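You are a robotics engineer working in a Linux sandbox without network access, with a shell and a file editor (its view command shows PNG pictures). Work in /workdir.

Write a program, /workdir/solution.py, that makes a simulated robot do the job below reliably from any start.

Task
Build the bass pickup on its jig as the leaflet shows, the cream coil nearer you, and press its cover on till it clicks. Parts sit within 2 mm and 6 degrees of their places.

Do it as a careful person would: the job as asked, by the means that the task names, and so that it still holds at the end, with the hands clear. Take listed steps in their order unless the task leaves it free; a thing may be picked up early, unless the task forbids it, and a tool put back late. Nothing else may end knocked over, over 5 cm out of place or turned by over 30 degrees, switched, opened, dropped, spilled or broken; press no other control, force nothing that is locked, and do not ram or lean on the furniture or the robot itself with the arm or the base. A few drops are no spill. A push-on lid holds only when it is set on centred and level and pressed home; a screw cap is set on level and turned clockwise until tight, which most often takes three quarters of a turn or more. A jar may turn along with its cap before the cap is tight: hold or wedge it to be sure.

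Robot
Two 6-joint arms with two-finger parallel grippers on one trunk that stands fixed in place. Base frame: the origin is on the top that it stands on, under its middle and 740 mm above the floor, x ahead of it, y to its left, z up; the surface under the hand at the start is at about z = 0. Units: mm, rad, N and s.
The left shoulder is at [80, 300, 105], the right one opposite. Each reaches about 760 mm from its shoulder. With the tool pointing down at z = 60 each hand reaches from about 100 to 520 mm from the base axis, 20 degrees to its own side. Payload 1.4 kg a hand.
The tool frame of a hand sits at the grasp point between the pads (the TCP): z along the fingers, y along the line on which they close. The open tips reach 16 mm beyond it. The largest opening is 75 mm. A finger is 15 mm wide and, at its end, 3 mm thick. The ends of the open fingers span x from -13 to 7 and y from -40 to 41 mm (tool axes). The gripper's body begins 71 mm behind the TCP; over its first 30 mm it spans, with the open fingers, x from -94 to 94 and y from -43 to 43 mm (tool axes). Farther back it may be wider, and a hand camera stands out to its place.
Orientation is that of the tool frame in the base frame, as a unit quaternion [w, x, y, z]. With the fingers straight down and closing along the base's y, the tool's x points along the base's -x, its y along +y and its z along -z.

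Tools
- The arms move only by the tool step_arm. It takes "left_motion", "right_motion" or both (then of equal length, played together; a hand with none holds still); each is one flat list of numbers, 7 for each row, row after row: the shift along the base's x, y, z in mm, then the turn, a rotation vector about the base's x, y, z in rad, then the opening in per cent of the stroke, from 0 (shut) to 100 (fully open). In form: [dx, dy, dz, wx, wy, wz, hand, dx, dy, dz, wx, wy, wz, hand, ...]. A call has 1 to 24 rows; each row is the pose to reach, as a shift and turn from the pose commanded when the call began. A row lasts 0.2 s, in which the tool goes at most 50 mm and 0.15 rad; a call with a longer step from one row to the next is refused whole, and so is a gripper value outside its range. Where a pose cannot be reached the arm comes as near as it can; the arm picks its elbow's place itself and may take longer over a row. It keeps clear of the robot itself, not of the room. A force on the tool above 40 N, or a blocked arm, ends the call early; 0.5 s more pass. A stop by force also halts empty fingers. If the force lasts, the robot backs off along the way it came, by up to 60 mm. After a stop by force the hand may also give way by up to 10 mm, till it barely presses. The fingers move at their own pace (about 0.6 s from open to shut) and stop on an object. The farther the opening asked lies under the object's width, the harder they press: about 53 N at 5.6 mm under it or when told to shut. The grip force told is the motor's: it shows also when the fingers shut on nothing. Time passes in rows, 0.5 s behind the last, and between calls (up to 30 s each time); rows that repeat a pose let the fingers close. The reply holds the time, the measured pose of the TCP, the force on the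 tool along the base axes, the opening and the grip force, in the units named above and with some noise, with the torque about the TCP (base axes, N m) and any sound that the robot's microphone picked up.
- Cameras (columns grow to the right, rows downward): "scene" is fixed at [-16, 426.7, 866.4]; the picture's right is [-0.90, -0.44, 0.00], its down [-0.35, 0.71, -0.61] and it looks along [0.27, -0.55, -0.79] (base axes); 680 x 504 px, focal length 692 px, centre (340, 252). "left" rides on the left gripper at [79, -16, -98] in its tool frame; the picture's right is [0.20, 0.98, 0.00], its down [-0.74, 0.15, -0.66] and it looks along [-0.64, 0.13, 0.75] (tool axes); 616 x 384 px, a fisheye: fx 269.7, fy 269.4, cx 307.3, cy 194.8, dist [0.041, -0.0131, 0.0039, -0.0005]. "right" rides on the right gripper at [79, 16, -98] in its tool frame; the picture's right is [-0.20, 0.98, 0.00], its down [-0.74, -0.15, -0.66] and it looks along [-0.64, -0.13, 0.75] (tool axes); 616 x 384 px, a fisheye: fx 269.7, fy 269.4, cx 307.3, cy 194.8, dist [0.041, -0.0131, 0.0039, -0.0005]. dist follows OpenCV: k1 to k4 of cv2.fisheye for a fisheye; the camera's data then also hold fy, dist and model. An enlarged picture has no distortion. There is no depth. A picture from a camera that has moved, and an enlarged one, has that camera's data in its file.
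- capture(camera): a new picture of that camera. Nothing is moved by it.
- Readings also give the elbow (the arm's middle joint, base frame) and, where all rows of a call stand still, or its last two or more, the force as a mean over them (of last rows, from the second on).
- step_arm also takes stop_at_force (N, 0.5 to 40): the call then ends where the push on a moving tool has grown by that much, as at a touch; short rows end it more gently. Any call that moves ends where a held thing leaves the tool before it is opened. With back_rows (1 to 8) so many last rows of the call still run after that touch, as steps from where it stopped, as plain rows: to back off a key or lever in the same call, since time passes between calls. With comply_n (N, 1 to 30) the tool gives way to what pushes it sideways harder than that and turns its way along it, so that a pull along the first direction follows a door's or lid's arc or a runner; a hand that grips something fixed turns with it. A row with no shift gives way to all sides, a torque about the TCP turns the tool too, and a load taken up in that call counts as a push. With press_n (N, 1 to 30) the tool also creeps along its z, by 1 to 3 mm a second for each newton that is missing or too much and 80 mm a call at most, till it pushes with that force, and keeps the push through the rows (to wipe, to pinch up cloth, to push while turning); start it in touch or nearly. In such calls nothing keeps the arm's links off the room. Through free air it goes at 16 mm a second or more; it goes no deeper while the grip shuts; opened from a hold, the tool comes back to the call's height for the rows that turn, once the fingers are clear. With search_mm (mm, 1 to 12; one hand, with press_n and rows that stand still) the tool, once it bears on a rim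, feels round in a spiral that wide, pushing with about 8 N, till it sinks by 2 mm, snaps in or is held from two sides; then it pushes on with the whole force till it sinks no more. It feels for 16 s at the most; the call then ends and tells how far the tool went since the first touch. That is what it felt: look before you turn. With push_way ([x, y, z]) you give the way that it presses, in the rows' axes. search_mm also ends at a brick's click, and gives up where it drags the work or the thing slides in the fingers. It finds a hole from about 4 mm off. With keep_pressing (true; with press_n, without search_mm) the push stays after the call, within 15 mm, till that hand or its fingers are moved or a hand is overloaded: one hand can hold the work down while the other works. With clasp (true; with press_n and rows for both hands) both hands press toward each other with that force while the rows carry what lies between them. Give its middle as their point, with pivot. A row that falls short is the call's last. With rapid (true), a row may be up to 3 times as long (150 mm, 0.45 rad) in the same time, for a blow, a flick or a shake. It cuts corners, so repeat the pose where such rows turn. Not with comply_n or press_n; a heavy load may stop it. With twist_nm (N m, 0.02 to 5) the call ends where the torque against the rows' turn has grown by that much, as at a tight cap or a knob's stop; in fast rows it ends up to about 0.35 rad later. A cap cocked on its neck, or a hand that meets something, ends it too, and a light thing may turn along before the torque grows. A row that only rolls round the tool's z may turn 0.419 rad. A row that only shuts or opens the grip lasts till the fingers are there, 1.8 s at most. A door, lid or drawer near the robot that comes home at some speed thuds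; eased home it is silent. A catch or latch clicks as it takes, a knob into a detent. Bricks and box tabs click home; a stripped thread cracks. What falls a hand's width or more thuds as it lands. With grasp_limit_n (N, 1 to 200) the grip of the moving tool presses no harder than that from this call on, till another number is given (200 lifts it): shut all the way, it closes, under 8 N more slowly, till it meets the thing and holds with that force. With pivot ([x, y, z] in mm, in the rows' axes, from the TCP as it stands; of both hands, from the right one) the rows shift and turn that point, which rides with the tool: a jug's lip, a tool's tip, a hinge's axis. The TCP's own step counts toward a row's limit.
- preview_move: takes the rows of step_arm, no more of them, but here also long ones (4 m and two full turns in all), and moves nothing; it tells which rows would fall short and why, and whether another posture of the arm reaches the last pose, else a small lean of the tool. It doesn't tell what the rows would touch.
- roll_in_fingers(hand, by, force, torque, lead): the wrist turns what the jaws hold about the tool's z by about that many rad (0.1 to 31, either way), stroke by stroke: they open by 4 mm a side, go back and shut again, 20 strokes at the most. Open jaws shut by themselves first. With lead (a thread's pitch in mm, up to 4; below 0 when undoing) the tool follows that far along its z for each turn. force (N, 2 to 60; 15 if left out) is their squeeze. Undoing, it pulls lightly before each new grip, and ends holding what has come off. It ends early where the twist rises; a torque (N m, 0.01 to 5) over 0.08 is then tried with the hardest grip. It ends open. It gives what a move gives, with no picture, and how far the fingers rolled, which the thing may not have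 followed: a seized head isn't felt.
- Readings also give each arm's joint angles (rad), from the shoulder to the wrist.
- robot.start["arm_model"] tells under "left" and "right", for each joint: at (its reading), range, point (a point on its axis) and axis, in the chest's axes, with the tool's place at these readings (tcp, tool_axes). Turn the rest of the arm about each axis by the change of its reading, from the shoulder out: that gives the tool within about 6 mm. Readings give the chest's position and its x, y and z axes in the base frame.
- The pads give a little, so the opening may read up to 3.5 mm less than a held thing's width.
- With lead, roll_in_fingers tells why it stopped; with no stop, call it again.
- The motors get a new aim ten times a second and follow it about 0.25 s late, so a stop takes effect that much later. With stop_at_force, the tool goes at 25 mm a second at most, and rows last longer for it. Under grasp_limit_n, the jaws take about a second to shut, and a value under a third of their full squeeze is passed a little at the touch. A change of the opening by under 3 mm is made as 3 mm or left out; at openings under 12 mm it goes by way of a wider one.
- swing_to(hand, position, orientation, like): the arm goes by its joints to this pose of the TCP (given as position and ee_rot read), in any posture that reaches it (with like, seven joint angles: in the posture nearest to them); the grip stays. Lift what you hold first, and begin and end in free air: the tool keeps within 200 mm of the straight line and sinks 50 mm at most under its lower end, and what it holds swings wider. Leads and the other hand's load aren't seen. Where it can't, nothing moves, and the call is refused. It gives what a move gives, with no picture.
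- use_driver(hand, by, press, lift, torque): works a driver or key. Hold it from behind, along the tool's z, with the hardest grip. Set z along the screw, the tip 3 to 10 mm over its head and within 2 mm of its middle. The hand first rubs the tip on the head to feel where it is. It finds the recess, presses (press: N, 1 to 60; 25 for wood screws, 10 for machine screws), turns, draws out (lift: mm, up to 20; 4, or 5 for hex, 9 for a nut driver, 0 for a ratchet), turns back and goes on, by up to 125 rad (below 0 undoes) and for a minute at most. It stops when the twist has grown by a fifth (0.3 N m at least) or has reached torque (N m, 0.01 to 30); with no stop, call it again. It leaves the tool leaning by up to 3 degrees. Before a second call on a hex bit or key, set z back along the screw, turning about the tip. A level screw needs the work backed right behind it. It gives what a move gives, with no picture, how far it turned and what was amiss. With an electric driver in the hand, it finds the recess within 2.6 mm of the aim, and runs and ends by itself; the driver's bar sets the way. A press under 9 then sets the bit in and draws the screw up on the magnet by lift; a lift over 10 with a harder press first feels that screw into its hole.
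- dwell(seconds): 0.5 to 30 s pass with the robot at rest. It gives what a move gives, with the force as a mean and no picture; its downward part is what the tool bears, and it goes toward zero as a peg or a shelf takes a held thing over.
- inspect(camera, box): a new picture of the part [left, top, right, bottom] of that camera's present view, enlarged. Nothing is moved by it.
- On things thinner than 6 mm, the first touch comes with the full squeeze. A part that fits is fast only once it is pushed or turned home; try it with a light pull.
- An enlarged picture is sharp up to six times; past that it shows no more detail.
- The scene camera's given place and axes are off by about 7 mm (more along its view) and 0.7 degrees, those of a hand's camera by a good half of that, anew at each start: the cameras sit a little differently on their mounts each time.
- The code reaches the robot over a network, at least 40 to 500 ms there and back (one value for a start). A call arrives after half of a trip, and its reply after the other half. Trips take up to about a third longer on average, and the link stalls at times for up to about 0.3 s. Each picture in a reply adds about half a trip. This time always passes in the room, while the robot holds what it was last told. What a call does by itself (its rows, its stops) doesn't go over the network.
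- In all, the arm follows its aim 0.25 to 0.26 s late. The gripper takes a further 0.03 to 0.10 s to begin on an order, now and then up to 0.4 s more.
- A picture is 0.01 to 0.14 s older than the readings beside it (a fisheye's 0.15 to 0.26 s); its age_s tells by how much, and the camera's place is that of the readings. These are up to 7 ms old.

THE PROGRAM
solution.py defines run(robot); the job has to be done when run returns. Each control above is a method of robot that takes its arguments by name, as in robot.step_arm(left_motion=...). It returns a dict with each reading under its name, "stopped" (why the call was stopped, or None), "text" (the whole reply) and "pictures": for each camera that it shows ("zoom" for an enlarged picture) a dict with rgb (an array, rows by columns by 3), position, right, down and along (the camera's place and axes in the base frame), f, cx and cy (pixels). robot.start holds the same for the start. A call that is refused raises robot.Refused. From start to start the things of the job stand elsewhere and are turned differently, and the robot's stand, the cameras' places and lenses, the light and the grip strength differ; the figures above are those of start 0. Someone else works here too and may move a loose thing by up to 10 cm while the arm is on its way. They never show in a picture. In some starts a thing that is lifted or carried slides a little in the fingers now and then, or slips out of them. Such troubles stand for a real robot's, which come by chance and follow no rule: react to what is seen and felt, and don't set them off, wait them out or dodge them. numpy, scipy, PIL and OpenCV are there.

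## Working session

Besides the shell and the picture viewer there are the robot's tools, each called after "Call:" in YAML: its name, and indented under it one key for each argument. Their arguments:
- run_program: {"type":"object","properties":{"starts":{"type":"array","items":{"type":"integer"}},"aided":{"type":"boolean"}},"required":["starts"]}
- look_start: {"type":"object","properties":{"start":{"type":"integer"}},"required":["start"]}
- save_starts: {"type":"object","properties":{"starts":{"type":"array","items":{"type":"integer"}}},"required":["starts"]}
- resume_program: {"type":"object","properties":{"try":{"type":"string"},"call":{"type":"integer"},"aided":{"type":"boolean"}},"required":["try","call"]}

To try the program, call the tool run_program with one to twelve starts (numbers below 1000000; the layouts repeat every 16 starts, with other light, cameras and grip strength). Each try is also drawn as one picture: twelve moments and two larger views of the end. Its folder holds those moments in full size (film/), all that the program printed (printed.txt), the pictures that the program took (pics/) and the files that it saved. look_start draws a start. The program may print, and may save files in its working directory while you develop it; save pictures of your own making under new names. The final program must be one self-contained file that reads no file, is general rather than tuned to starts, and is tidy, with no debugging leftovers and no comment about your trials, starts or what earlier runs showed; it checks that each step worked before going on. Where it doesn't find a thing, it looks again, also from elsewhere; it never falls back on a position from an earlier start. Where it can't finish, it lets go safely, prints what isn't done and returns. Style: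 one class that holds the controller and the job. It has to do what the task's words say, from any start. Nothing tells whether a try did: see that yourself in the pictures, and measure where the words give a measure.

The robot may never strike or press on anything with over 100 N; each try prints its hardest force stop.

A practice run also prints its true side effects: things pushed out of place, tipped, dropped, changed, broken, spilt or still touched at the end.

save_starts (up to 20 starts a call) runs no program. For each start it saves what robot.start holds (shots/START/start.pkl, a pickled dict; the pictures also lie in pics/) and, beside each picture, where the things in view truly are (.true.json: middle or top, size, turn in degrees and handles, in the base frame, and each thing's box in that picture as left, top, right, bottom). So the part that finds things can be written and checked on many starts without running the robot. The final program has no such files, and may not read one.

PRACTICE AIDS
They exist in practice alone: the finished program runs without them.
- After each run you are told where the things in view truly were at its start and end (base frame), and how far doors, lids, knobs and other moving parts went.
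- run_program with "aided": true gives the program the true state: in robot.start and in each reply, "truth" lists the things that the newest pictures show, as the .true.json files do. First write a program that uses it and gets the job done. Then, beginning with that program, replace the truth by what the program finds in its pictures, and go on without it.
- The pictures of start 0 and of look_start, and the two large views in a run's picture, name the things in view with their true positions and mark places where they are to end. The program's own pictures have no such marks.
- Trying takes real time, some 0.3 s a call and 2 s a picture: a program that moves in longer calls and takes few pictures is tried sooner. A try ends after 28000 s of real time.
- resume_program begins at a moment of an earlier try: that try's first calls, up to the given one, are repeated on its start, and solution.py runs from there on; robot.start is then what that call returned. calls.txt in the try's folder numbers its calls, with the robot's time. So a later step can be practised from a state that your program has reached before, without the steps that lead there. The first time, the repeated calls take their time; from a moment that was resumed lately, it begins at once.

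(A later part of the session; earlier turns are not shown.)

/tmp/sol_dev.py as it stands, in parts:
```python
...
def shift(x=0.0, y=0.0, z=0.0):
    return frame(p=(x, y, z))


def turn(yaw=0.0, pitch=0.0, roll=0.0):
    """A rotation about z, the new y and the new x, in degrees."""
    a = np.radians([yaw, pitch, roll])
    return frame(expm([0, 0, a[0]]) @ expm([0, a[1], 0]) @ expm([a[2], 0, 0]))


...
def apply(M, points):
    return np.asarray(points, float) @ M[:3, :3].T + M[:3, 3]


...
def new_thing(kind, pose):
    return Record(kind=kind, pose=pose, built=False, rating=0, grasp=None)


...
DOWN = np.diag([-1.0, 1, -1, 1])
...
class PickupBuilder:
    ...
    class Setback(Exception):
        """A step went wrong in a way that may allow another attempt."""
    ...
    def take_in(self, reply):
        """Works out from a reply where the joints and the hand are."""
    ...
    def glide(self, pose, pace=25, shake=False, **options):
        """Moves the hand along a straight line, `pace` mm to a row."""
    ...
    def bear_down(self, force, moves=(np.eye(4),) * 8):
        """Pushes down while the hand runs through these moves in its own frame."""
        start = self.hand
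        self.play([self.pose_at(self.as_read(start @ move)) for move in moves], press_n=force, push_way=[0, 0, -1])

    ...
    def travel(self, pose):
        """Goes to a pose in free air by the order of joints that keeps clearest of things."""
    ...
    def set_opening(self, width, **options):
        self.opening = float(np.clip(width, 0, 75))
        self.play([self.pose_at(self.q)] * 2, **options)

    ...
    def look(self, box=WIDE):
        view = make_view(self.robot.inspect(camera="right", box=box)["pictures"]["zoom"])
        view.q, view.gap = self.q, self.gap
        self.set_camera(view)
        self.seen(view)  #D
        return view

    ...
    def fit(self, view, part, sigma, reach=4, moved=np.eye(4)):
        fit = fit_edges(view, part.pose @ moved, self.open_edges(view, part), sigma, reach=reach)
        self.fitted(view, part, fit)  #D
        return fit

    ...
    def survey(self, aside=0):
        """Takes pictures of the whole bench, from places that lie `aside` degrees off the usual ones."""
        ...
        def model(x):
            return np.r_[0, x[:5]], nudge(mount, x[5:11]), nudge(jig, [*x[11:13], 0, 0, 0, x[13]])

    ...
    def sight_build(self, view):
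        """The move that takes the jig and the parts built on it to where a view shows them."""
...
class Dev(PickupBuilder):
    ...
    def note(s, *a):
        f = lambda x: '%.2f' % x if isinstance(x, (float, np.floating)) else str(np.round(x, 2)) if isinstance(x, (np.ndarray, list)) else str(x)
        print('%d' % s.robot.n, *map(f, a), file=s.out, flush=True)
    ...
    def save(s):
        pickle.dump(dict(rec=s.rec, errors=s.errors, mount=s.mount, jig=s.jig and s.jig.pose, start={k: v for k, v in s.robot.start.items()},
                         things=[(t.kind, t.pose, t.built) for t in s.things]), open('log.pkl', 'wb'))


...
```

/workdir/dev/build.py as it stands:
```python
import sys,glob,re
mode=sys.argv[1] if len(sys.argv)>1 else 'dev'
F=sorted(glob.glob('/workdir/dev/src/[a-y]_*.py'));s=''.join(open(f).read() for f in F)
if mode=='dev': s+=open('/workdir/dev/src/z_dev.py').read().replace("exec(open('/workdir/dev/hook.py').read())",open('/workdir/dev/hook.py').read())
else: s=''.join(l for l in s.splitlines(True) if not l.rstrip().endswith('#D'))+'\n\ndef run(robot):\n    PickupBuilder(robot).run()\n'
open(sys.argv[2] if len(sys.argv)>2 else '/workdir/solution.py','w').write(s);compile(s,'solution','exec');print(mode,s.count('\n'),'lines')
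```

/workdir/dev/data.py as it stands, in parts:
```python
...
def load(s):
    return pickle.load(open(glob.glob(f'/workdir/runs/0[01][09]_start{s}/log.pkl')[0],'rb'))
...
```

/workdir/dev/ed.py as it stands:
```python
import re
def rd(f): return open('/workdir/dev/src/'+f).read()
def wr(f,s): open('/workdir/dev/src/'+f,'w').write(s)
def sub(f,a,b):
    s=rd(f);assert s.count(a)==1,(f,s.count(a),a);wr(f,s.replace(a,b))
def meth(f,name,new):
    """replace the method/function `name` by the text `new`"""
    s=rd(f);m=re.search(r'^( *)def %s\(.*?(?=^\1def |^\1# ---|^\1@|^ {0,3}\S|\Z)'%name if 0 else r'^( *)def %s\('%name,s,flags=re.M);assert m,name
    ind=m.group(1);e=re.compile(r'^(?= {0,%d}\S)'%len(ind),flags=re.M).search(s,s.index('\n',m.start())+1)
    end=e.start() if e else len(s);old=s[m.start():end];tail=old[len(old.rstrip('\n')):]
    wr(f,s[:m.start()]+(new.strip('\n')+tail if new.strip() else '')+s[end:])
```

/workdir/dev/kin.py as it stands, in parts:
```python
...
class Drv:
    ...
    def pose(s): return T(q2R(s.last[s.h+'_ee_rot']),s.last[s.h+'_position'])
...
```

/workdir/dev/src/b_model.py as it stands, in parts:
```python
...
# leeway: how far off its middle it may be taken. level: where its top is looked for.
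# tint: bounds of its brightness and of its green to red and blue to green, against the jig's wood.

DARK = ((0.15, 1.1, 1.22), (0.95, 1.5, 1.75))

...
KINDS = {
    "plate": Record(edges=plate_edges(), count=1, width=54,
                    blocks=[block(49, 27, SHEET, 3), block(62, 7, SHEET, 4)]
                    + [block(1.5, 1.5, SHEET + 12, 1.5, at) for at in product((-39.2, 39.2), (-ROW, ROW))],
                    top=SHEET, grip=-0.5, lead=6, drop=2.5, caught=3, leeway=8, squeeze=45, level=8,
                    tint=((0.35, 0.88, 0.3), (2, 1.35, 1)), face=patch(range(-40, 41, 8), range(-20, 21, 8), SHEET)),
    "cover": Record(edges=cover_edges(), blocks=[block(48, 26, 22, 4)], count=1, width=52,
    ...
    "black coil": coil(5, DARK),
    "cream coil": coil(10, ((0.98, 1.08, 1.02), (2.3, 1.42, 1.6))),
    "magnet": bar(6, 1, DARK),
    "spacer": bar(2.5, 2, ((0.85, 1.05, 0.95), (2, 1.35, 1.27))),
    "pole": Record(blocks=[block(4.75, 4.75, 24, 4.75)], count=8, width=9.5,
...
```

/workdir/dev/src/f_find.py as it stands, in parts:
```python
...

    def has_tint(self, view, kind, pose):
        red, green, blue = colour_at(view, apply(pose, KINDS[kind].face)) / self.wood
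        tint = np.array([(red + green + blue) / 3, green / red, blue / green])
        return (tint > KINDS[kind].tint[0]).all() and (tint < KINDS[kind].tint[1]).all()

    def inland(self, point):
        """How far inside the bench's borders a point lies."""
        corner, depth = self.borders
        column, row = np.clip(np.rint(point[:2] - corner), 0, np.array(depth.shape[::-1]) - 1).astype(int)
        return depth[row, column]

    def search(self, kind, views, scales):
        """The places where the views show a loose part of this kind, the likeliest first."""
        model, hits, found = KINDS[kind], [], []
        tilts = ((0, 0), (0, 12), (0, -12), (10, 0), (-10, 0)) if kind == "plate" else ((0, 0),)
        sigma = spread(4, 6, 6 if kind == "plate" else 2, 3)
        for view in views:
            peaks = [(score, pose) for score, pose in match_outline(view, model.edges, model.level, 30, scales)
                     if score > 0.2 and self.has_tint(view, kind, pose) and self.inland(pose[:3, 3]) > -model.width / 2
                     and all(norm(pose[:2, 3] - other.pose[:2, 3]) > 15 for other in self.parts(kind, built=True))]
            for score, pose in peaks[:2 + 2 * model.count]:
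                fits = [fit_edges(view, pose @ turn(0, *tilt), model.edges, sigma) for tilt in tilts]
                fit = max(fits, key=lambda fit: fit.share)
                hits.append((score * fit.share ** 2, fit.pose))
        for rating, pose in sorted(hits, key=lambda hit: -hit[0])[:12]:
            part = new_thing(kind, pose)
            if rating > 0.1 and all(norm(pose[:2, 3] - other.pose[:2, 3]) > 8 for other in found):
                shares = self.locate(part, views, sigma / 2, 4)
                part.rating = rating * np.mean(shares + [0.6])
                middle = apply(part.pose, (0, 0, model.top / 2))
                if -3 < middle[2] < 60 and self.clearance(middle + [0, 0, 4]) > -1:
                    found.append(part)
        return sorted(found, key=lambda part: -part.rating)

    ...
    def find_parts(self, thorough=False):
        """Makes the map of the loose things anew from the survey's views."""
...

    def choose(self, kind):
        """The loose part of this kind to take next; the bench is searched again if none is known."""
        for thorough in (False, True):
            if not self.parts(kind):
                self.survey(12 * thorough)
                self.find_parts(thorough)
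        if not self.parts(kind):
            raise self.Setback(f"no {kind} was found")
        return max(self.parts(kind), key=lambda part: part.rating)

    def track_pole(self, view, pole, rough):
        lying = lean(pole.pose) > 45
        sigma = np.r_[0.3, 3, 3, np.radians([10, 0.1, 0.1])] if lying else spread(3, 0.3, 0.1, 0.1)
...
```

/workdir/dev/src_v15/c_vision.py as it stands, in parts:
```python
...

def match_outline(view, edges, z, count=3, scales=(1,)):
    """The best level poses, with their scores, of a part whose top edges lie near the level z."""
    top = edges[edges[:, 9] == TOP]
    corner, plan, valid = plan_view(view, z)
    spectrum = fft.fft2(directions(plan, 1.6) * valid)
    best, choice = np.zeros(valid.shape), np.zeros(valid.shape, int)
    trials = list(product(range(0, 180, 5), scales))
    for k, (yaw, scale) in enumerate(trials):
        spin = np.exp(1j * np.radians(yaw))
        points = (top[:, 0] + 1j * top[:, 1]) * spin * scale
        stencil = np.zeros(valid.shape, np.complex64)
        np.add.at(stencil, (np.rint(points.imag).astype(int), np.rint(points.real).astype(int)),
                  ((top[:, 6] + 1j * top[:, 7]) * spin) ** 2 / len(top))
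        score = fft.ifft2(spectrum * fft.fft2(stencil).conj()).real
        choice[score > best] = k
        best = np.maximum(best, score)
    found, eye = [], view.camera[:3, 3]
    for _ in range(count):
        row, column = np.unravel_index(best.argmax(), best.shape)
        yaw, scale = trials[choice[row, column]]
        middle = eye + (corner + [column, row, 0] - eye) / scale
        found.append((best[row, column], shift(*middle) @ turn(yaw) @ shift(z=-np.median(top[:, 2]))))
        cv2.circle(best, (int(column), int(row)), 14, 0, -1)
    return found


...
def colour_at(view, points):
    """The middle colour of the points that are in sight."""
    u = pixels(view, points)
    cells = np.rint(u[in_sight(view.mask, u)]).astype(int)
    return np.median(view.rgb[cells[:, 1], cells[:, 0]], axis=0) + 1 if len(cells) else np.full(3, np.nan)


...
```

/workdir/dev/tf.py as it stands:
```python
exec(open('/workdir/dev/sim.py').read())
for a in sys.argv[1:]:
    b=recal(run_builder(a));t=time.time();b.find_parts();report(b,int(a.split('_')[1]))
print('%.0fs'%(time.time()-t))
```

View /workdir/v/s.png

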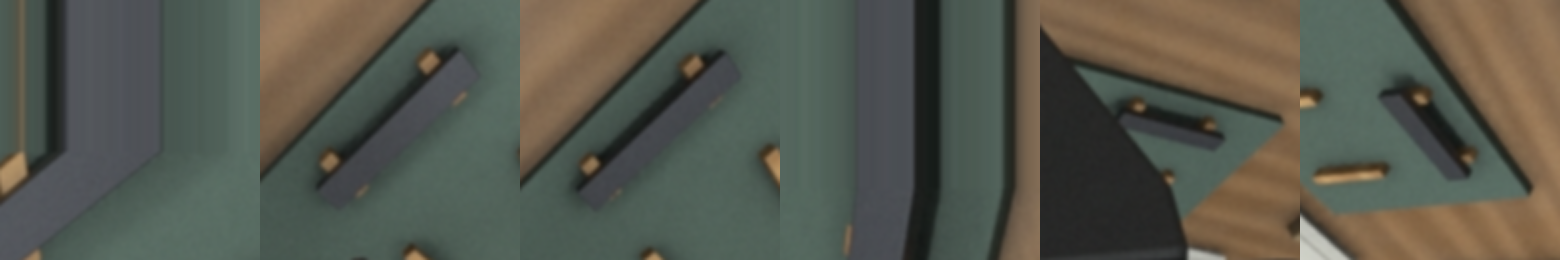

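```bash
cd /workdir; python3 - <<'E'
exec(open('/workdir/dev/ed.py').read())
sub('b_model.py','DARK = ((0.15, 1.1, 1.22), (0.95, 1.5, 1.75))','DARK = ((0.12, 1.1, 1.22, 0.98), (0.95, 1.5, 1.75, 2))')
sub('b_model.py','((0.35, 0.88, 0.3), (2, 1.35, 1))','((0.35, 0.88, 0.3, 0), (2.5, 1.35, 1, 2))')
sub('b_model.py','((0.98, 1.08, 1.02), (2.3, 1.42, 1.6))','((0.9, 1.08, 1.02, 0), (2.3, 1.42, 1.6, 2))')
sub('b_model.py','((0.85, 1.05, 0.95), (2, 1.35, 1.27))','((0.7, 1.05, 0.95, 0), (2, 1.35, 1.27, 2))')
sub('b_model.py',"# tint: bounds of its brightness and of its green to red and blue to green, against the jig's wood.","# tint: bounds of its brightness, green to red, blue to green and purple to green, against the jig's wood.")
sub('c_vision.py','def match_outline(view, edges, z, count=3, scales=(1,)):','def match_outline(view, edges, z, count, scales, likely=lambda rgb: 1):')
sub('c_vision.py','''lie near the level z."""
    top =''','''lie near the level z.

    `likely` tells from the colours where its middle can be.
    """
    top =''')
sub('c_vision.py','    found, eye = [], view.camera[:3, 3]\n','    best *= likely(plan)\n    found, eye = [], view.camera[:3, 3]\n')
meth('f_find.py','has_tint','''
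    def has_tint(self, kind, rgb):
        red, green, blue = np.moveaxis(rgb / self.wood + 1e-3, -1, 0)
        tint = np.stack([(red + green + blue) / 3, green / red, blue / green, red * blue / green ** 2], -1)
        return ((tint > KINDS[kind].tint[0]) & (tint < KINDS[kind].tint[1])).all(-1)
''')
sub('f_find.py','''        for view in views:
            peaks = [(score, pose) for score, pose in match_outline(view, model.edges, model.level, 30, scales)
                     if score > 0.2 and self.has_tint(view, kind, pose) and self.inland(pose[:3, 3]) > -model.width / 2
''','''
        def likely(rgb):
            tinted = np.float32(self.has_tint(kind, cv2.GaussianBlur(rgb, (0, 0), 0.8)))
            return np.minimum(cv2.GaussianBlur(tinted, (0, 0), model.width / 4) / 0.4, 1)

        for view in views:
            peaks = [(score, pose) for score, pose in match_outline(view, model.edges, model.level, 20, scales, likely)
                     if score > 0.2 and self.has_tint(kind, colour_at(view, apply(pose, model.face)))
                     and self.inland(pose[:3, 3]) > -model.width / 2
''')
E
sed -i 's/^for a in sys.argv\[1:\]:/for a in sys.argv[1:]:/' dev/tf.py
(python3 dev/tf.py 015_65 015_67 015_70 013_49 > /tmp/o1 2>&1 &) ; sleep 2; python3 dev/tf.py 015_72 015_74 015_77 013_56; sleep 3; cat /tmp/o1
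```

```text
72 8 pla 0.49 cov 0.46 bla 0.51 cre 0.58 mag 0.55 spa 0.68 pole [0.47 0.45 0.4 ] false pole 140,-417,12:0.27 false pole 551,199,12:0.22 false pole 473,-115,20:0.21
74 10 pla 0.36 cov 0.53 bla 0.39 cre 0.38 mag 0.48 spa 0.57 pole [0.46 0.46 0.42] false pole 226,119,12:0.30 false pole 104,-381,12:0.17 false pole 77,-435,12:0.16
77 13 pla 0.43 cov 0.53 bla 0.52 cre 0.15 mag 0.52 spa 0.63 pole [0.44 0.44 0.39] false pole 224,117,12:0.27 false pole 533,-65,4:0.22 false pole 529,-106,4:0.18
56 8 pla 0.50 cov 0.44 bla 0.51 cre 0.59 mag 0.57 spa 0.68 pole [0.5  0.48 0.44] false pole 552,199,12:0.24 false pole 142,-416,12:0.20 false pole 473,-113,20:0.20
16s
65 1 pla 0.55 cov 0.45 bla 0.49 cre 0.51 mag 0.45 spa 0.59 pole [0.45 0.21 0.18] false pole 225,117,12:0.32
67 3 pla 0.53 cov 0.60 bla 0.48 cre 0.56 mag 0.29 spa 0.62 pole [0.47 0.39 0.3 ] false pole 579,-300,4:0.30 false pole 490,-97,20:0.19 false pole 492,-135,20:0.18
70 6 pla 0.52 cov 0.57 bla 0.51 cre 0.60 mag 0.54 spa 0.61 pole [0.47 0.45 0.4 ] false pole 323,199,12:0.24 false pole 110,-386,12:0.23 false pole 238,124,12:0.20
49 1 pla 0.58 cov 0.55 bla 0.54 cre 0.64 mag 0.50 spa 0.64 pole [0.5  0.21 0.18] false pole 224,118,12:0.20
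17s
```

```bash
cd /workdir; python3 - <<'E'
exec(open('/workdir/dev/ed.py').read())
sub('f_find.py','hits.append((score * fit.share ** 2, fit.pose))','hits.append((np.sqrt(score) * fit.share ** 3, fit.pose))')
meth('f_find.py','choose','''
    def choose(self, kind):
        """The loose part of this kind to take next; the bench is searched again unless one is surely known."""
        for least, thorough in ((0.35, False), (0.25, True), (0, None)):
            parts = [part for part in self.parts(kind) if part.rating > least]
            if parts:
                return max(parts, key=lambda part: part.rating)
            if thorough is not None:
                self.survey(12 * thorough)
                self.find_parts(thorough)
        raise self.Setback(f"no {kind} was found")
''')
E
python3 dev/tf.py 015_67 015_74 015_77; python3 dev/build.py dev
```

```text
67 3 pla 0.68 cov 0.74 bla 0.61 cre 0.69 mag 0.46 spa 0.71 pole [0.47 0.39 0.3 ] false pole 579,-300,4:0.30 false pole 490,-97,20:0.19 false pole 492,-135,20:0.18
74 10 pla 0.53 cov 0.68 bla 0.53 cre 0.55 mag 0.63 spa 0.66 pole [0.46 0.46 0.42] false pole 226,119,12:0.30 false pole 104,-381,12:0.17 false pole 77,-435,12:0.16
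77 13 pla 0.64 cov 0.68 bla 0.67 cre 0.26 mag 0.64 spa 0.74 pole [0.44 0.44 0.39] false pole 224,117,12:0.27 false pole 533,-65,4:0.22 false pole 529,-106,4:0.18
16s
dev 1476 lines
```

Call:
run_program:
  starts: [81,83,86,90]

```text
start 81: the program ran to its end; ended at 1047 s after 610 calls; force stops 0; side effects: bp pole4 is still touched; picture: runs/016_start81/film.png
truly, at the start (base frame, mm): base plate middle [165.0, -193.0, 7.0], turned 61.0 degrees; bar magnet middle [374.0, -14.0, 18.0], turned -90.0 degrees; maple spacer middle [463.0, -132.0, 18.0], turned -90.0 degrees; maple spacer middle [429.0, -132.0, 18.0], turned -90.0 degrees; cream coil middle [294.0, -21.0, 7.0], turned -15.0 degrees; black coil middle [135.0, -39.0, 7.0], turned 60.0 degrees; pole piece middle [498.0, -358.0, 12.0], turned -159.0 degrees; pole piece middle [394.0, 81.0, 12.0], turned -177.0 degrees; pole piece middle [508.0, -114.0, 12.0], turned 28.0 degrees; pole piece middle [501.0, -215.0, 12.0], turned 53.0 degrees; pole piece middle [503.0, -183.0, 12.0], turned 107.0 degrees; pole piece middle [377.0, -354.0, 12.0], turned 8.0 degrees; pole piece middle [189.0, -58.0, 12.0], turned 77.0 degrees; pole piece middle [319.0, -273.0, 12.0], turned 10.0 degrees; pickup cover middle [190.0, -335.0, 11.0], turned -44.0 degrees; guitar polish bottle middle [399.0, -468.0, 45.0], turned -90.0 degrees
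truly, at the end (base frame, mm): base plate middle [267.0, -132.0, 25.0], turned 90.0 degrees; bar magnet middle [267.0, -132.0, 23.0], turned -90.0 degrees; maple spacer middle [287.0, -131.0, 23.0], turned 90.0 degrees; maple spacer middle [248.0, -132.0, 23.0], turned -90.0 degrees; cream coil middle [255.0, -132.0, 32.0], turned -90.0 degrees; black coil middle [278.0, -131.0, 32.0], turned 90.0 degrees; pole piece middle [498.0, -358.0, 12.0], turned -159.0 degrees; pole piece middle [278.0, -160.0, 32.0], turned 11.0 degrees; pole piece middle [508.0, -114.0, 12.0], turned 28.0 degrees; pole piece middle [501.0, -215.0, 12.0], turned 53.0 degrees; pole piece middle [276.0, -159.0, 58.0], turned 15.0 degrees; pole piece middle [278.0, -122.0, 32.0], turned -36.0 degrees; pole piece middle [278.0, -103.0, 32.0], turned -83.0 degrees; pole piece middle [278.0, -141.0, 32.0], turned 11.0 degrees; pickup cover middle [190.0, -335.0, 11.0], turned -44.0 degrees; pickup parts board middle [417.0, -132.0, 8.0], turned -90.0 degrees
Trying again: the pole does not show in its seat.
Trying again: the pole does not go into its seat.
Trying again: the pole does not go into its seat.
Trying again: the pole does not go into its seat.
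Trying again: the pole does not go into its seat.
Trying again: the pole does not go into its seat.
Trying again: the pole does not go into its seat.
Trying again: the pole does not go into its seat.
all last):
  File "solution.py", line 1473, in run
    d.run()
    ~~~~~^^
  File "solution.py", line 1417, in run
    self.build("pole", coil, shift(x, 0, -6))
    ~~~~~~~~~~^^^^^^^^^^^^^^^^^^^^^^^^^^^^^^^
  File "solution.py", line 1465, in build
    try: return super().build(*a)
                ~~~~~~~~~~~~~^^^^
  File "solution.py", line 1403, in build
    raise self.Setback(f"the {kind} could not be put in its place")
<run_path>.PickupBuilder.Setback: the pole could not be put in its place

start 83: the program ran to its end; ended at 1063 s after 656 calls; force stops 0; side effects: bp pole2 is still touched; picture: runs/016_start83/film.png
truly, at the start (base frame, mm): base plate middle [201.0, 64.0, 7.0], turned 77.0 degrees; bar magnet middle [417.0, 2.0, 18.0], turned -89.0 degrees; maple spacer middle [509.0, -114.0, 18.0], turned -89.0 degrees; maple spacer middle [475.0, -115.0, 18.0], turned -89.0 degrees; cream coil middle [144.0, -149.0, 7.0], turned -144.0 degrees; black coil middle [319.0, 81.0, 7.0], turned -89.0 degrees; pole piece middle [294.0, -183.0, 5.0], turned -14.0 degrees; pole piece middle [426.0, -354.0, 12.0], turned -73.0 degrees; pole piece middle [421.0, -250.0, 20.0], turned 29.0 degrees; pole piece middle [215.0, -23.0, 12.0], turned -59.0 degrees; pole piece middle [412.0, -143.0, 20.0], turned 87.0 degrees; pole piece middle [224.0, -181.0, 12.0], turned 118.0 degrees; pole piece middle [338.0, -313.0, 12.0], turned 0.0 degrees; pole piece middle [181.0, -320.0, 12.0], turned 113.0 degrees; pickup cover middle [323.0, -239.0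, 11.0], turned 75.0 degrees; guitar polish bottle middle [399.0, -418.0, 45.0], turned -90.0 degrees
truly, at the end (base frame, mm): base plate middle [267.0, -82.0, 25.0], turned 90.0 degrees; bar magnet middle [266.0, -82.0, 23.0], turned -90.0 degrees; maple spacer middle [286.0, -82.0, 23.0], turned -90.0 degrees; maple spacer middle [247.0, -82.0, 23.0], turned -90.0 degrees; cream coil middle [255.0, -82.0, 32.0], turned -90.0 degrees; black coil middle [278.0, -82.0, 32.0], turned -90.0 degrees; pole piece middle [292.0, -214.0, 5.0], turned -77.0 degrees; pole piece middle [426.0, -354.0, 12.0], turned -73.0 degrees; pole piece middle [274.0, -110.0, 58.0], turned 13.0 degrees; pole piece middle [278.0, -110.0, 32.0], turned 124.0 degrees; pole piece middle [412.0, -143.0, 20.0], turned 87.0 degrees; pole piece middle [278.0, -91.0, 32.0], turned -168.0 degrees; pole piece middle [278.0, -72.0, 32.0], turned 32.0 degrees; pole piece middle [278.0, -53.0, 32.0], turned 69.0 degrees; pickup cover middle [326.0, -240.0, 11.0], turned 74.0 degrees; pickup parts board middle [463.0, -115.0, 8.0], turned -89.0 degrees
Trying again: the spacer is 0.5 mm beside and 1.7 mm over its seat.
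Trying again: the spacer is 0.8 mm beside and 1.6 mm over its seat.
Trying again: the spacer is not where it was seen.
Trying again: the spacer does not show in the fingers.
Trying again: the cream coil slipped out of the fingers.
Trying again: the pole does not show in its seat.
Trying again: the jig does not show where it was.
Trying again: the fingers did not close on the pole.
Trying again: the pole is not where it was seen.
Trying again: the pole slipped out of the fingers.
Trying again: the pole does not go into its seat.
Trying again: the pole does not go into its seat.
Trying again: the pole does not go into its seat.
all last):
  File "solution.py", line 1473, in run
    d.run()
    ~~~~~^^
  File "solution.py", line 1417, in run
    self.build("pole", coil, shift(x, 0, -6))
    ~~~~~~~~~~^^^^^^^^^^^^^^^^^^^^^^^^^^^^^^^
  File "solution.py", line 1465, in build
    try: return super().build(*a)
                ~~~~~~~~~~~~~^^^^
  File "solution.py", line 1403, in build
    raise self.Setback(f"the {kind} could not be put in its place")
<run_path>.PickupBuilder.Setback: the pole could not be put in its place

start 86: the program ran to its end; ended at 1211 s after 725 calls; force stops 0; side effects: bp pole1 is still touched; picture: runs/016_start86/film.png
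truly, at the start (base frame, mm): base plate middle [439.0, -14.0, 22.0], turned -90.0 degrees; bar magnet middle [374.0, -14.0, 18.0], turned -90.0 degrees; maple spacer middle [463.0, -132.0, 18.0], turned -90.0 degrees; maple spacer middle [429.0, -132.0, 18.0], turned -90.0 degrees; cream coil middle [190.0, -182.0, 7.0], turned 120.0 degrees; black coil middle [311.0, 37.0, 7.0], turned -91.0 degrees; pole piece middle [274.0, -281.0, 12.0], turned -57.0 degrees; pole piece middle [445.0, -384.0, 12.0], turned -14.0 degrees; pole piece middle [407.0, -371.0, 12.0], turned -140.0 degrees; pole piece middle [326.0, -232.0, 12.0], turned -171.0 degrees; pole piece middle [254.0, 47.0, 12.0], turned -49.0 degrees; pole piece middle [209.0, -92.0, 12.0], turned -104.0 degrees; pole piece middle [517.0, -159.0, 12.0], turned 36.0 degrees; pole piece middle [175.0, -311.0, 12.0], turned 119.0 degrees; pickup cover middle [67.0, -108.0, 11.0], turned -36.0 degrees; guitar polish bottle middle [399.0, -468.0, 45.0], turned -90.0 degrees
truly, at the end (base frame, mm): base plate middle [267.0, -132.0, 25.0], turned -90.0 degrees; bar magnet middle [266.0, -132.0, 23.0], turned -90.0 degrees; cream coil middle [255.0, -132.0, 32.0], turned 90.0 degrees; black coil middle [278.0, -132.0, 32.0], turned -90.0 degrees; pole piece middle [278.0, -160.0, 32.0], turned 59.0 degrees; pole piece middle [277.0, -160.0, 56.0], turned -119.0 degrees; pole piece middle [278.0, -142.0, 32.0], turned 160.0 degrees; pole piece middle [326.0, -232.0, 12.0], turned -171.0 degrees; pole piece middle [254.0, 47.0, 12.0], turned -49.0 degrees; pole piece middle [278.0, -123.0, 32.0], turned -102.0 degrees; pole piece middle [517.0, -159.0, 12.0], turned 36.0 degrees; pole piece middle [278.0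, -104.0, 32.0], turned 176.0 degrees; pickup cover middle [67.0, -108.0, 11.0], turned -36.0 degrees; pickup parts board middle [417.0, -132.0, 8.0], turned -90.0 degrees; short tone bar middle [279.0, 593.0, 7.0], turned 0.0 degrees; tail block middle [227.0, 635.0, 25.0], turned -90.0 degrees
Trying again: the plate is not where it was seen.
Trying again: the spacer does not show in its seat.
Trying again: the spacer is 0.6 mm beside and 2.1 mm over its seat.
Trying again: the spacer is 1.8 mm beside and 3.3 mm over its seat.
Trying again: the pole is 0.1 mm beside and 2.4 mm over its seat.
Trying again: the pole is not where it was seen.
Trying again: the pole does not go into its seat.
Trying again: the pole does not go into its seat.
Trying again: the pole does not go into its seat.
Trying again: the pole does not go into its seat.
Trying again: the pole does not go into its seat.
Trying again: the pole does not go into its seat.
all last):
  File "solution.py", line 1473, in run
    d.run()
    ~~~~~^^
  File "solution.py", line 1417, in run
    self.build("pole", coil, shift(x, 0, -6))
    ~~~~~~~~~~^^^^^^^^^^^^^^^^^^^^^^^^^^^^^^^
  File "solution.py", line 1465, in build
    try: return super().build(*a)
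                ~~~~~~~~~~~~~^^^^
  File "solution.py", line 1403, in build
    raise self.Setback(f"the {kind} could not be put in its place")
<run_path>.PickupBuilder.Setback: the pole could not be put in its place

start 90: the program ran to its end; ended at 1335 s after 702 calls; force stops 0; side effects: bp pole0 is still touched; picture: runs/016_start90/film.png
truly, at the start (base frame, mm): base plate middle [133.0, 7.0, 14.0], turned -15.0 degrees; bar magnet middle [374.0, -14.0, 18.0], turned -90.0 degrees; maple spacer middle [463.0, -132.0, 18.0], turned -90.0 degrees; maple spacer middle [429.0, -132.0, 18.0], turned -90.0 degrees; cream coil middle [126.0, -151.0, 7.0], turned -7.0 degrees; black coil middle [142.0, -39.0, 7.0], turned -167.0 degrees; pole piece middle [368.0, -261.0, 20.0], turned -64.0 degrees; pole piece middle [320.0, -138.0, 12.0], turned -40.0 degrees; pole piece middle [509.0, -300.0, 12.0], turned 7.0 degrees; pole piece middle [502.0, -204.0, 12.0], turned -155.0 degrees; pole piece middle [391.0, -70.0, 20.0], turned -21.0 degrees; pole piece middle [321.0, -235.0, 12.0], turned -124.0 degrees; pole piece middle [374.0, -107.0, 20.0], turned -173.0 degrees; pole piece middle [162.0, -192.0, 12.0], turned -71.0 degrees; pickup cover middle [247.0, -351.0, 11.0], turned -162.0 degrees; guitar polish bottle middle [399.0, -468.0, 45.0], turned -90.0 degrees
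truly, at the end (base frame, mm): base plate middle [267.0, -132.0, 25.0], turned 90.0 degrees; bar magnet middle [267.0, -133.0, 23.0], turned -90.0 degrees; maple spacer middle [286.0, -132.0, 23.0], turned -90.0 degrees; maple spacer middle [247.0, -132.0, 23.0], turned -90.0 degrees; cream coil middle [255.0, -132.0, 33.0], turned -90.0 degrees; black coil middle [279.0, -132.0, 32.0], turned -90.0 degrees; pole piece middle [261.0, -141.0, 55.0], turned 33.0 degrees; pole piece middle [278.0, -122.0, 32.0], turned -39.0 degrees; pole piece middle [255.0, -103.0, 32.0], turned -79.0 degrees; pole piece middle [278.0, -161.0, 32.0], turned 101.0 degrees; pole piece middle [254.0, -141.0, 32.0], turned -13.0 degrees; pole piece middle [278.0, -141.0, 32.0], turned -34.0 degrees; pole piece middle [255.0, -122.0, 32.0], turned -101.0 degrees; pole piece middle [278.0, -103.0, 32.0], turned 143.0 degrees; pickup cover middle [247.0, -351.0, 11.0], turned -162.0 degrees; pickup parts board middle [417.0, -132.0, 8.0], turned -90.0 degrees
Trying again: the spacer does not go into its seat.
Trying again: the pole does not show in its seat.
Trying again: the pole does not go into its seat.
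Trying again: the pole does not go into its seat.
Trying again: the pole is not where it was seen.
Trying again: the pole does not go into its seat.
Trying again: the pole does not go into its seat.
Trying again: the pole is not where it was seen.
Trying again: the jig does not show where it was.
all last):
  File "solution.py", line 1473, in run
    d.run()
    ~~~~~^^
  File "solution.py", line 1417, in run
    self.build("pole", coil, shift(x, 0, -6))
    ~~~~~~~~~~^^^^^^^^^^^^^^^^^^^^^^^^^^^^^^^
  File "solution.py", line 1465, in build
    try: return super().build(*a)
                ~~~~~~~~~~~~~^^^^
  File "solution.py", line 1403, in build
    raise self.Setback(f"the {kind} could not be put in its place")
<run_path>.PickupBuilder.Setback: the pole could not be put in its place
```

```bash
cd /workdir; for s in 81 83 86 90; do echo "--- $s"; awk '/== pole/{exit} {print}' runs/016_start$s/notes.txt | grep -E "==|felt|stands|HEIGHT|SEAT|SETB|press|!!" | sed -E 's/ +/ /g; s/\[ /[/g; s/^([0-9]+) == ([a-z ]+) \[.*/\n\1 \2:/; s/^[0-9]+ (felt|stands|HEIGHT) ([-0-9.]+).*/\1 \2/; s/^[0-9]+ SEAT (\[[^]]*\]) .* (\[.*)/SEAT \1\2/; s/^[0-9]+ SETBACK.*/XX/' | tr '\n' ' ' | sed -E 's/  +([0-9]+ [a-z ]+:)/\n\1/g'; echo; done
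```

```text
--- 81
 42 plate: HEIGHT 1.00 SEAT [0.5 0.15 0.68 -0.74 0.28 0.18][0.98 0.98 0.98 0.66] 69 press 8 [-0.14 -0.14 1.38] [-1. 1.2 9. ] SEAT [0.35 0.07 0.44 -0.18 0.24 0.15][0.99 0.99 0.99 0.76]
71 magnet: felt 0.01 stands 1.79 HEIGHT 1.84 stands -0.54 HEIGHT 0.30 SEAT [0.47 -0.19 0.71 0.24 -0.49 -0.16][0.95 0.93 0.88 0.85]
111 spacer: felt -0.15 stands 1.29 HEIGHT 0.31 SEAT [-0.13 -0.02 -0.6 1.85 0.88 0.13][0.88 0.85 0.83 0.85]
143 spacer: felt -0.66 stands 1.84 HEIGHT 0.01 SEAT [0.26 0.04 0.35 1.39 0.6 -0.24][0.89 0.89 0.88 0.83]
175 black coil: HEIGHT 0.82 SEAT [0.36 -0.13 0.67 -0.48 0.14 0.03][0.95 0.95 0.67 0.58]
196 cream coil: felt -1.88 HEIGHT 3.87 SEAT [0.48 0.04 0.8 0.9 0.17 -0.41][0.99 0.99 0.99 0.67] 229 press 8 [1.23 0.86 1.65] [0. 0.7 8.2] SEAT [0.55 0.01 0.35 0.78 0.06 -0.34][0.99 0.99 0.98 0.47] 
--- 83
 42 plate: HEIGHT 0.67 SEAT [-0.12 0.41 0.48 -0.39 0.19 0.02][0.99 0.99 0.99 0.72]
63 magnet: felt 2.10 stands -2.53 HEIGHT -1.72 SEAT [0.67 -0.24 0.77 0.31 -0.29 -0.17][0.91 0.91 0.89 0.89]
95 spacer: felt -1.01 stands -1.49 HEIGHT -0.59 SEAT [0.49 0.23 0.07 1.92 0.19 -0.21][0.95 0.95 0.95 0.86]
128 spacer: felt -0.42 stands 1.09 HEIGHT -0.30 SEAT [0.16 -0.07 1.08 1.42 -0.96 -0.67][0.95 0.95 0.96 0.91] XX
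157 spacer: felt -0.46 stands -1.13 HEIGHT 0.25 SEAT [-0.49 0.6 0.66 -0.4 1.62 -0.39][0.82 0.86 0.87 0.87] XX
188 spacer: XX
217 spacer: felt 3.73 XX
238 spacer: felt -1.93 stands -0.33 HEIGHT -0.89 SEAT [0.59 0.32 0.55 1.39 0.31 0.02][0.93 0.93 0.9 0.9 ]
273 black coil: HEIGHT 0.26 SEAT [-0.06 -0.37 0.14 -0.73 0.16 -0.04][0.97 0.97 0.5 0.37]
294 cream coil: felt 1.15 307 !! stopped in row 2 (right hand): the held thing left the tool; the commanded pose is now the measured one stopped in row 2 (right hand): the held thing left the tool; the commanded pose is now the measured one XX
332 cream coil: felt -0.19 HEIGHT 3.08 SEAT [0.49 -0.54 0.87 0.73 -0.05 -0.01][0.99 0.99 0.99 0.41] 
--- 86
 42 plate: XX
72 plate: HEIGHT 1.13 SEAT [-0.46 0.05 0.22 -0.13 0.2 0.06][0.99 0.99 0.93 0.6 ]
91 magnet: felt -0.88 stands 0.05 HEIGHT 0.61 SEAT [0.44 0.05 1.09 -0.14 -0.48 -0.11][0.94 0.96 0.94 0.95]
124 spacer: felt -0.93 stands 1.78 HEIGHT 1.21 stands -0.20 HEIGHT -0.00 SEAT [0.16 0.18 -0.89 1.41 1.03 0.23][0.95 0.95 0.94 0.79]
166 spacer: felt -1.60 stands 3.59 HEIGHT 0.34 SEAT [-0.34 0.17 1.34 0.1 -0.02 0.36][0.31 0.37 0.46 0.37] XX
221 spacer: felt 2.44 stands -0.93 HEIGHT -0.90 SEAT [0.56 -0.06 1.08 0.9 -1.58 -0.66][0.9 0.94 0.93 0.88] XX
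256 spacer: felt 0.04 stands -0.57 HEIGHT 0.55 SEAT [-1.12 1.71 2.46 -1.4 1.27 0.13][0.87 0.81 0.86 0.9 ] XX
287 spacer: felt -1.33 stands 0.85 HEIGHT 0.55 SEAT [0.61 0.26 0.98 0.94 -0.31 -0.05][0.92 0.94 0.94 0.94]
316 black coil: HEIGHT 0.80 SEAT [0.8 -0. 0.69 -0.37 -0.04 -0.02][0.97 0.97 0.68 0.6 ]
339 cream coil: felt 0.06 HEIGHT 2.61 SEAT [0.84 0.06 1.17 0.32 -0.12 -0.44][0.99 0.99 0.99 0.59] 370 press 8 [0.67 0.36 1.78] [-0.6 1.3 8.4] SEAT [0.69 -0.17 -0.26 0.1 0.43 -0.21][0.98 0.98 0.81 0.46] 
--- 90
 42 plate: HEIGHT 0.88 SEAT [-0.07 0.43 0.4 -0.44 0.34 0.17][0.99 0.99 0.99 0.66]
67 magnet: felt 0.40 stands 1.18 HEIGHT 1.41 stands -0.92 HEIGHT -1.08 SEAT [0.42 -0.34 1.02 0.2 -0.65 -0.04][0.96 0.96 0.94 0.96]
109 spacer: felt -0.90 stands 1.24 HEIGHT 1.92 stands 0.39 HEIGHT 0.23 SEAT [0.14 0.11 0.13 1.83 0.23 -0.02][0.95 0.95 0.95 0.92]
152 spacer: felt -1.15 stands 0.21 HEIGHT 1.85 stands 0.01 HEIGHT 1.12 stands 0.33 HEIGHT 1.99 XX
209 spacer: felt -0.82 stands 1.18 HEIGHT 0.35 SEAT [0.74 0.15 0.62 1.08 0.78 0.03][0.81 0.86 0.81 0.77]
244 black coil: HEIGHT 1.15 SEAT [0.65 -0.09 0.95 -0.86 -0.15 -0.02][0.99 0.98 0.98 0.58] 270 press 8 [0.89 0.64 2.18] [-1.3 0. 8.4] SEAT [0.66 0.23 0.37 -0.02 0.29 0.04][0.96 0.95 0.96 0.55]
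272 cream coil: felt -1.12 HEIGHT 2.69 SEAT [0.75 -0.26 0.88 0.52 0.13 -0.14][0.98 0.97 0.97 0.43] 
```

```bash
cd /workdir; for s in 81 83 86 90; do echo "--- $s"; awk '/== pole/{p=1} p' runs/016_start$s/notes.txt | awk '/does not go into/{exit} {print}' | grep -E "==|plan|stands|HEIGHT|SEAT|SETB|press|!!" | sed -E 's/ +/ /g; s/\[ /[/g; s/^([0-9]+) == ([a-z ]+) \[([-0-9]+)[^ ]* ([-0-9]+).*/\n\1 \2:\3,\4/; s/^[0-9]+ plan [^ ]+ ([0-9]+)[^ ]* ([-0-9]+).*/t\1 y\2/; s/^[0-9]+ (felt|stands|HEIGHT) ([-0-9.]+).*/\1 \2/; s/^([0-9]+) SEAT (\[[^ ]+ [^ ]+ [^ ]+) .* (\[.*)/\1 SEAT \2]\3/; s/^[0-9]+ SETBACK (.*)/XX \1/; s/^([0-9]+) !! (.{50}).*/\1 \2/' | tr '\n' ' ' | sed -E 's/  +([0-9]+ [a-z ]+:)/\n\1/g'; echo; done
```

```text
--- 81
 231 pole:185,-59 t0 y165 stands 2.50 HEIGHT 16.50 HEIGHT 6.45 259 SEAT [-0.07 0.03 0.45][0.61 0.55 0.37 0.51]
259 pole:372,-357 t0 y45 HEIGHT 2.86 282 SEAT [-0.1 0. -0.4][0.61 0.44 0.28 0.3 ]
282 pole:313,-277 t0 y0 HEIGHT 4.15 303 SEAT [-0.17 0.02 -0.49][0.68 0.45 0.38 0.41]
303 pole:392,80 t10 y165 HEIGHT 3.74 324 SEAT [-0.21 -0.05 1.69][0.59 0.6 0.32 0.47] XX the pole does not show in its seat
324 pole:499,-187 t0 y90 stands -3.54 HEIGHT 22.54 stands 0.60 HEIGHT 18.40 stands 0.18 HEIGHT 18.82 
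--- 83
 359 pole:170,-322 t10 y45 HEIGHT 1.39 380 SEAT [0.04 -0. 0.16][0.67 0.41 0.49 0.33]
380 pole:326,-315 t0 y-30 HEIGHT 2.18 403 SEAT [-0.12 -0. 0.13][0.64 0.47 0.42 0.51]
403 pole:214,-182 t0 y-75 HEIGHT 3.11 424 SEAT [0.04 0.01 0.21][0.71 0.49 0.31 0.53]
424 pole:204,-23 t0 y180 stands 0.90 HEIGHT 18.10 HEIGHT 5.90 452 SEAT [0.16 -0.04 -0.39][0.58 0.39 0.38 0.32] XX the pole does not show in its seat
452 pole:281,-195 t35 y75 HEIGHT 27.60 XX the jig does not show where it was
481 pole:286,-173 t42 y75 XX the fingers did not close on the pole
490 pole:410,-252 t0 y0 XX the pole is not where it was seen
519 pole:283,-187 t42 y60 529 stopped in row 20 (right hand): the held thing lef XX the pole slipped out of the fingers
529 pole:410,-252 t0 y-15 HEIGHT 24.16 stands -4.10 HEIGHT 23.10 stands 0.11 HEIGHT 18.89 
--- 86
 372 pole:180,-309 t0 y-60 HEIGHT 1.30 393 SEAT [-0.04 0.02 0.37][0.75 0.57 0.41 0.38]
393 pole:216,-89 t0 y0 stands 3.06 HEIGHT 15.94 HEIGHT 3.98 421 SEAT [0.05 0.01 0.2][0.72 0.57 0.43 0.57]
421 pole:411,-370 t0 y60 stands -1.94 HEIGHT 20.94 stands -0.04 HEIGHT 19.04 HEIGHT 1.86 454 SEAT [-0.04 0.01 0.07][0.7 0.58 0.52 0.62]
454 pole:280,-279 t0 y-120 HEIGHT 1.68 475 SEAT [-0. -0.04 2.59][0.67 0.68 0.48 0.37] 480 press 8 [1.04 -0.33 3.58] [1.6 0.8 8.7] 482 SEAT [0.04 -0.06 2.37][0.69 0.75 0.5 0.57] XX the pole is 0.1 mm beside and 2.4 mm over its seat
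482 pole:285,-158 t0 y-90 XX the pole is not where it was seen
485 pole:449,-383 t0 y45 HEIGHT 24.09 HEIGHT 23.96 stands -4.37 HEIGHT 23.37 
--- 90
 295 pole:159,-190 t0 y150 HEIGHT 3.28 317 SEAT [-0.14 0.02 -0.29][0.69 0.51 0.28 0.3 ]
317 pole:316,-138 t0 y0 HEIGHT 2.39 336 SEAT [-0.14 0.02 -0.17][0.63 0.43 0.28 0.43]
336 pole:316,-236 t0 y-90 stands -1.26 HEIGHT 20.26 stands -0.54 HEIGHT 19.54 HEIGHT 1.16 371 SEAT [0.06 -0.01 0.24][0.64 0.49 0.26 0.32]
371 pole:497,-204 t0 y105 HEIGHT 2.52 392 SEAT [-0.06 0.02 -0.49][0.74 0.54 0.33 0.38]
392 pole:503,-301 t10 y90 HEIGHT 4.55 413 SEAT [-0. -0. 0.41][0.68 0.54 0.26 0.29]
413 pole:371,-106 t0 y-75 HEIGHT 3.60 434 SEAT [-0.19 0.04 -0.06][0.75 0.62 0.39 0.32]
434 pole:388,-69 t0 y0 HEIGHT 2.16 454 SEAT [-0.12 0.02 -0.27][0.56 0.48 0.29 0.44] XX the pole does not show in its seat
454 pole:362,-261 t0 y0 HEIGHT 25.10 HEIGHT 25.02 HEIGHT 24.87 
```

```bash
cd /workdir; python3 dev/show.py 016_81 -s400 -b170,110,450,390 245 303 324 016_83 452 016_86 475 016_90 454 -b0,0,616,616 016_83 455 458 463 470 016_86 484 016_83 490
```

```text
(no output)
```

View /workdir/v/s.png

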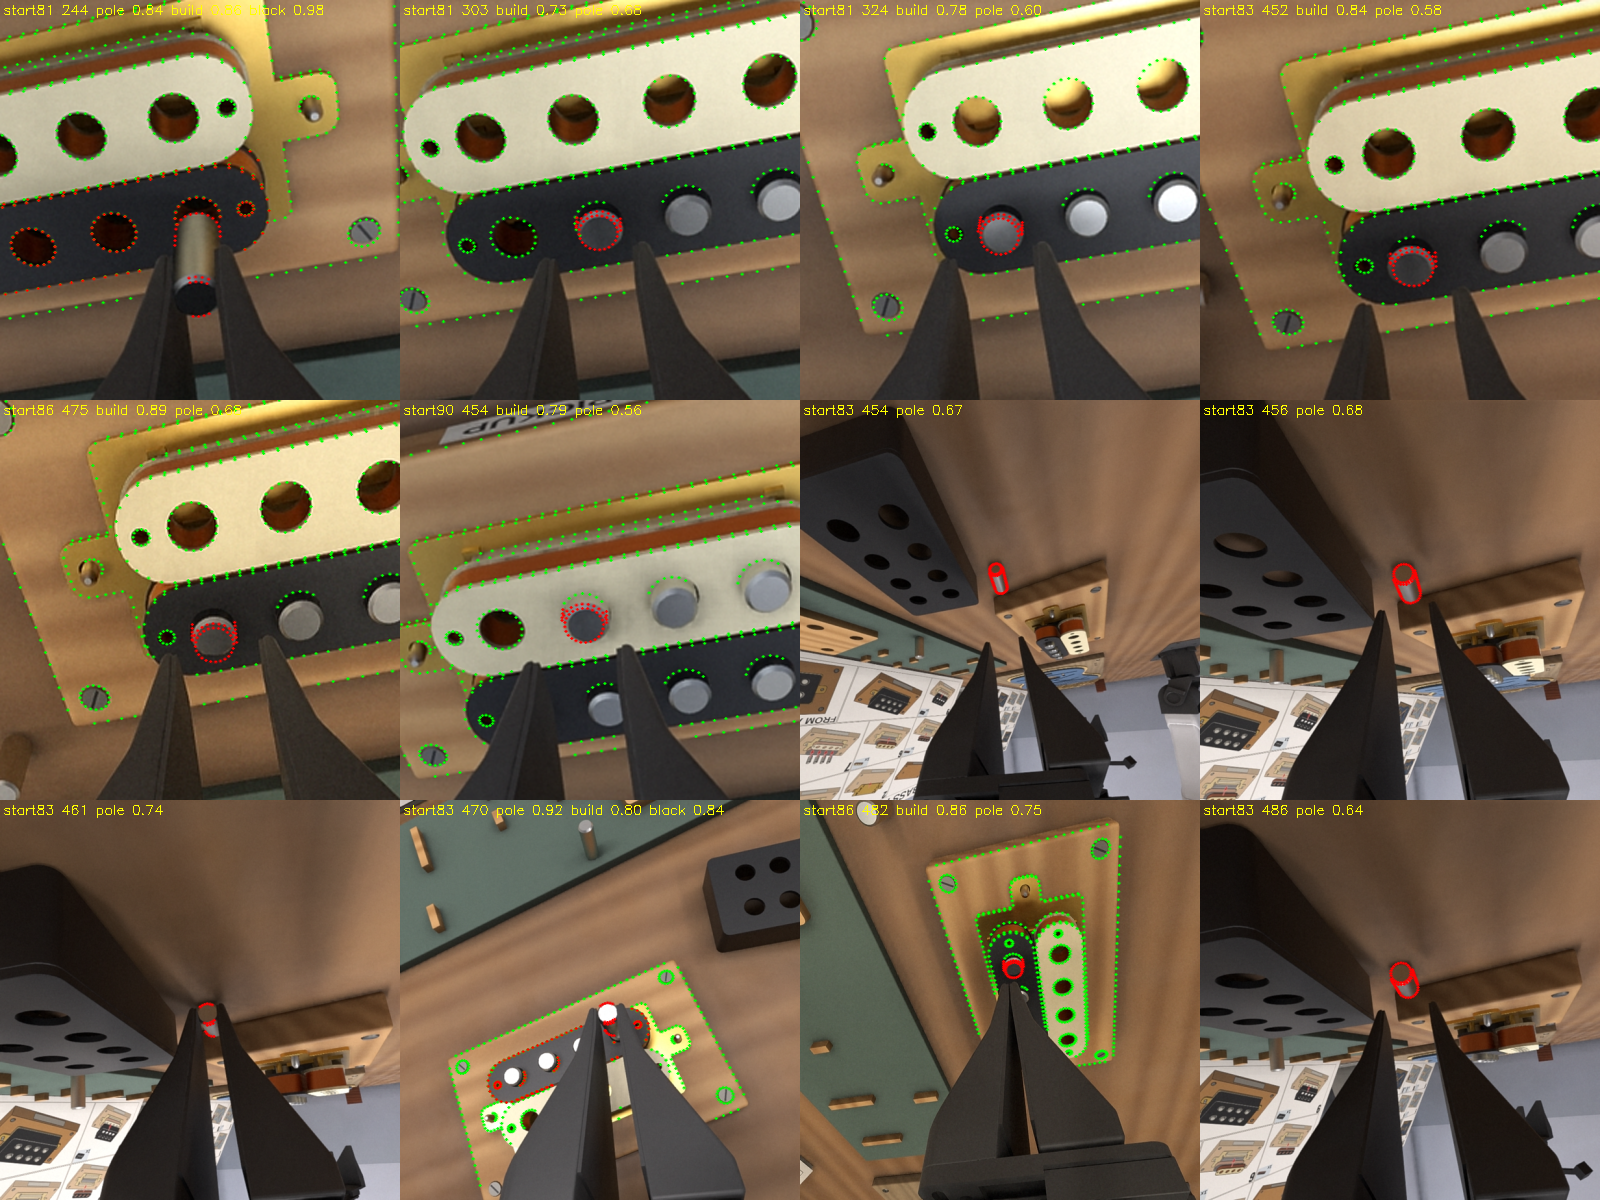

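```bash
cd /workdir; cat > dev/hook.py <<'E'
NAMES={'base plate':'plate','bar magnet':'magnet','maple spacer':'spacer','cream coil':'cream coil','black coil':'black coil','pole piece':'pole','pickup cover':'cover','pickup parts board':'mat'}
class Hook(Dev):
    def build(s,*a):
        try: return super().build(*a)
        finally: s.save()
E
cp dev/hook.py dev/hook_plain.py
cat > dev/hook.py <<'E'
class Hook(Dev):
    def __init__(s,robot):
        L=pickle.load(open('/workdir/runs/016_start81/log.pkl','rb'));now=robot.start;robot.start=L['start'];super().__init__(robot)
        s.errors,s.mount=L['errors'],L['mount'];s.jig=new_thing('jig',L['jig']);s.things.append(s.jig);s.take_in(now)
    def run(s):
        s.set_opening(0);rng=np.random.default_rng(0)
        def z(): return '%.2f/%.1f'%(s.hand[2,3]-18,s.reading['right_wrist_force'][2])
        def vis():
            d=s.sight_build(s.look());return 'v%.2f'%(s.hand[2,3]-(d@s.jig.pose)[2,3]-18)
        for yaw in (0,180):
            H=s.jig.pose@shift(z=18)@turn(yaw)@DOWN;s.travel(shift(z=40)@H)
            for k in range(5):
                o=[];s.glide(shift(*rng.uniform(-3,3,2),rng.uniform(3,8))@H,shake=k%2==0);o+=[z()]+([vis()] if k<2 else [])
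                s.bear_down(3);o+=['touch',z()]+([vis()] if k<2 else [])
                s.bear_down(3);o+=[z()]
                s.bear_down(3,[shift(0,2*np.sin(j*np.pi/3)) for j in range(13)]);o+=['sway',z()]
                s.bear_down(3,[shift(2*np.sin(j*np.pi/3)) for j in range(13)]);o+=[z()]
                s.bear_down(8);o+=['8N',z()]+([vis()] if k<2 else [])
                s.bear_down(3);o+=['3N',z()]
                s.note(*o);s.glide(shift(z=6)@H)
            print(s.reading['text'][-300:] if 0 else '')
E
python3 dev/build.py dev
```

```text
dev 1492 lines
```

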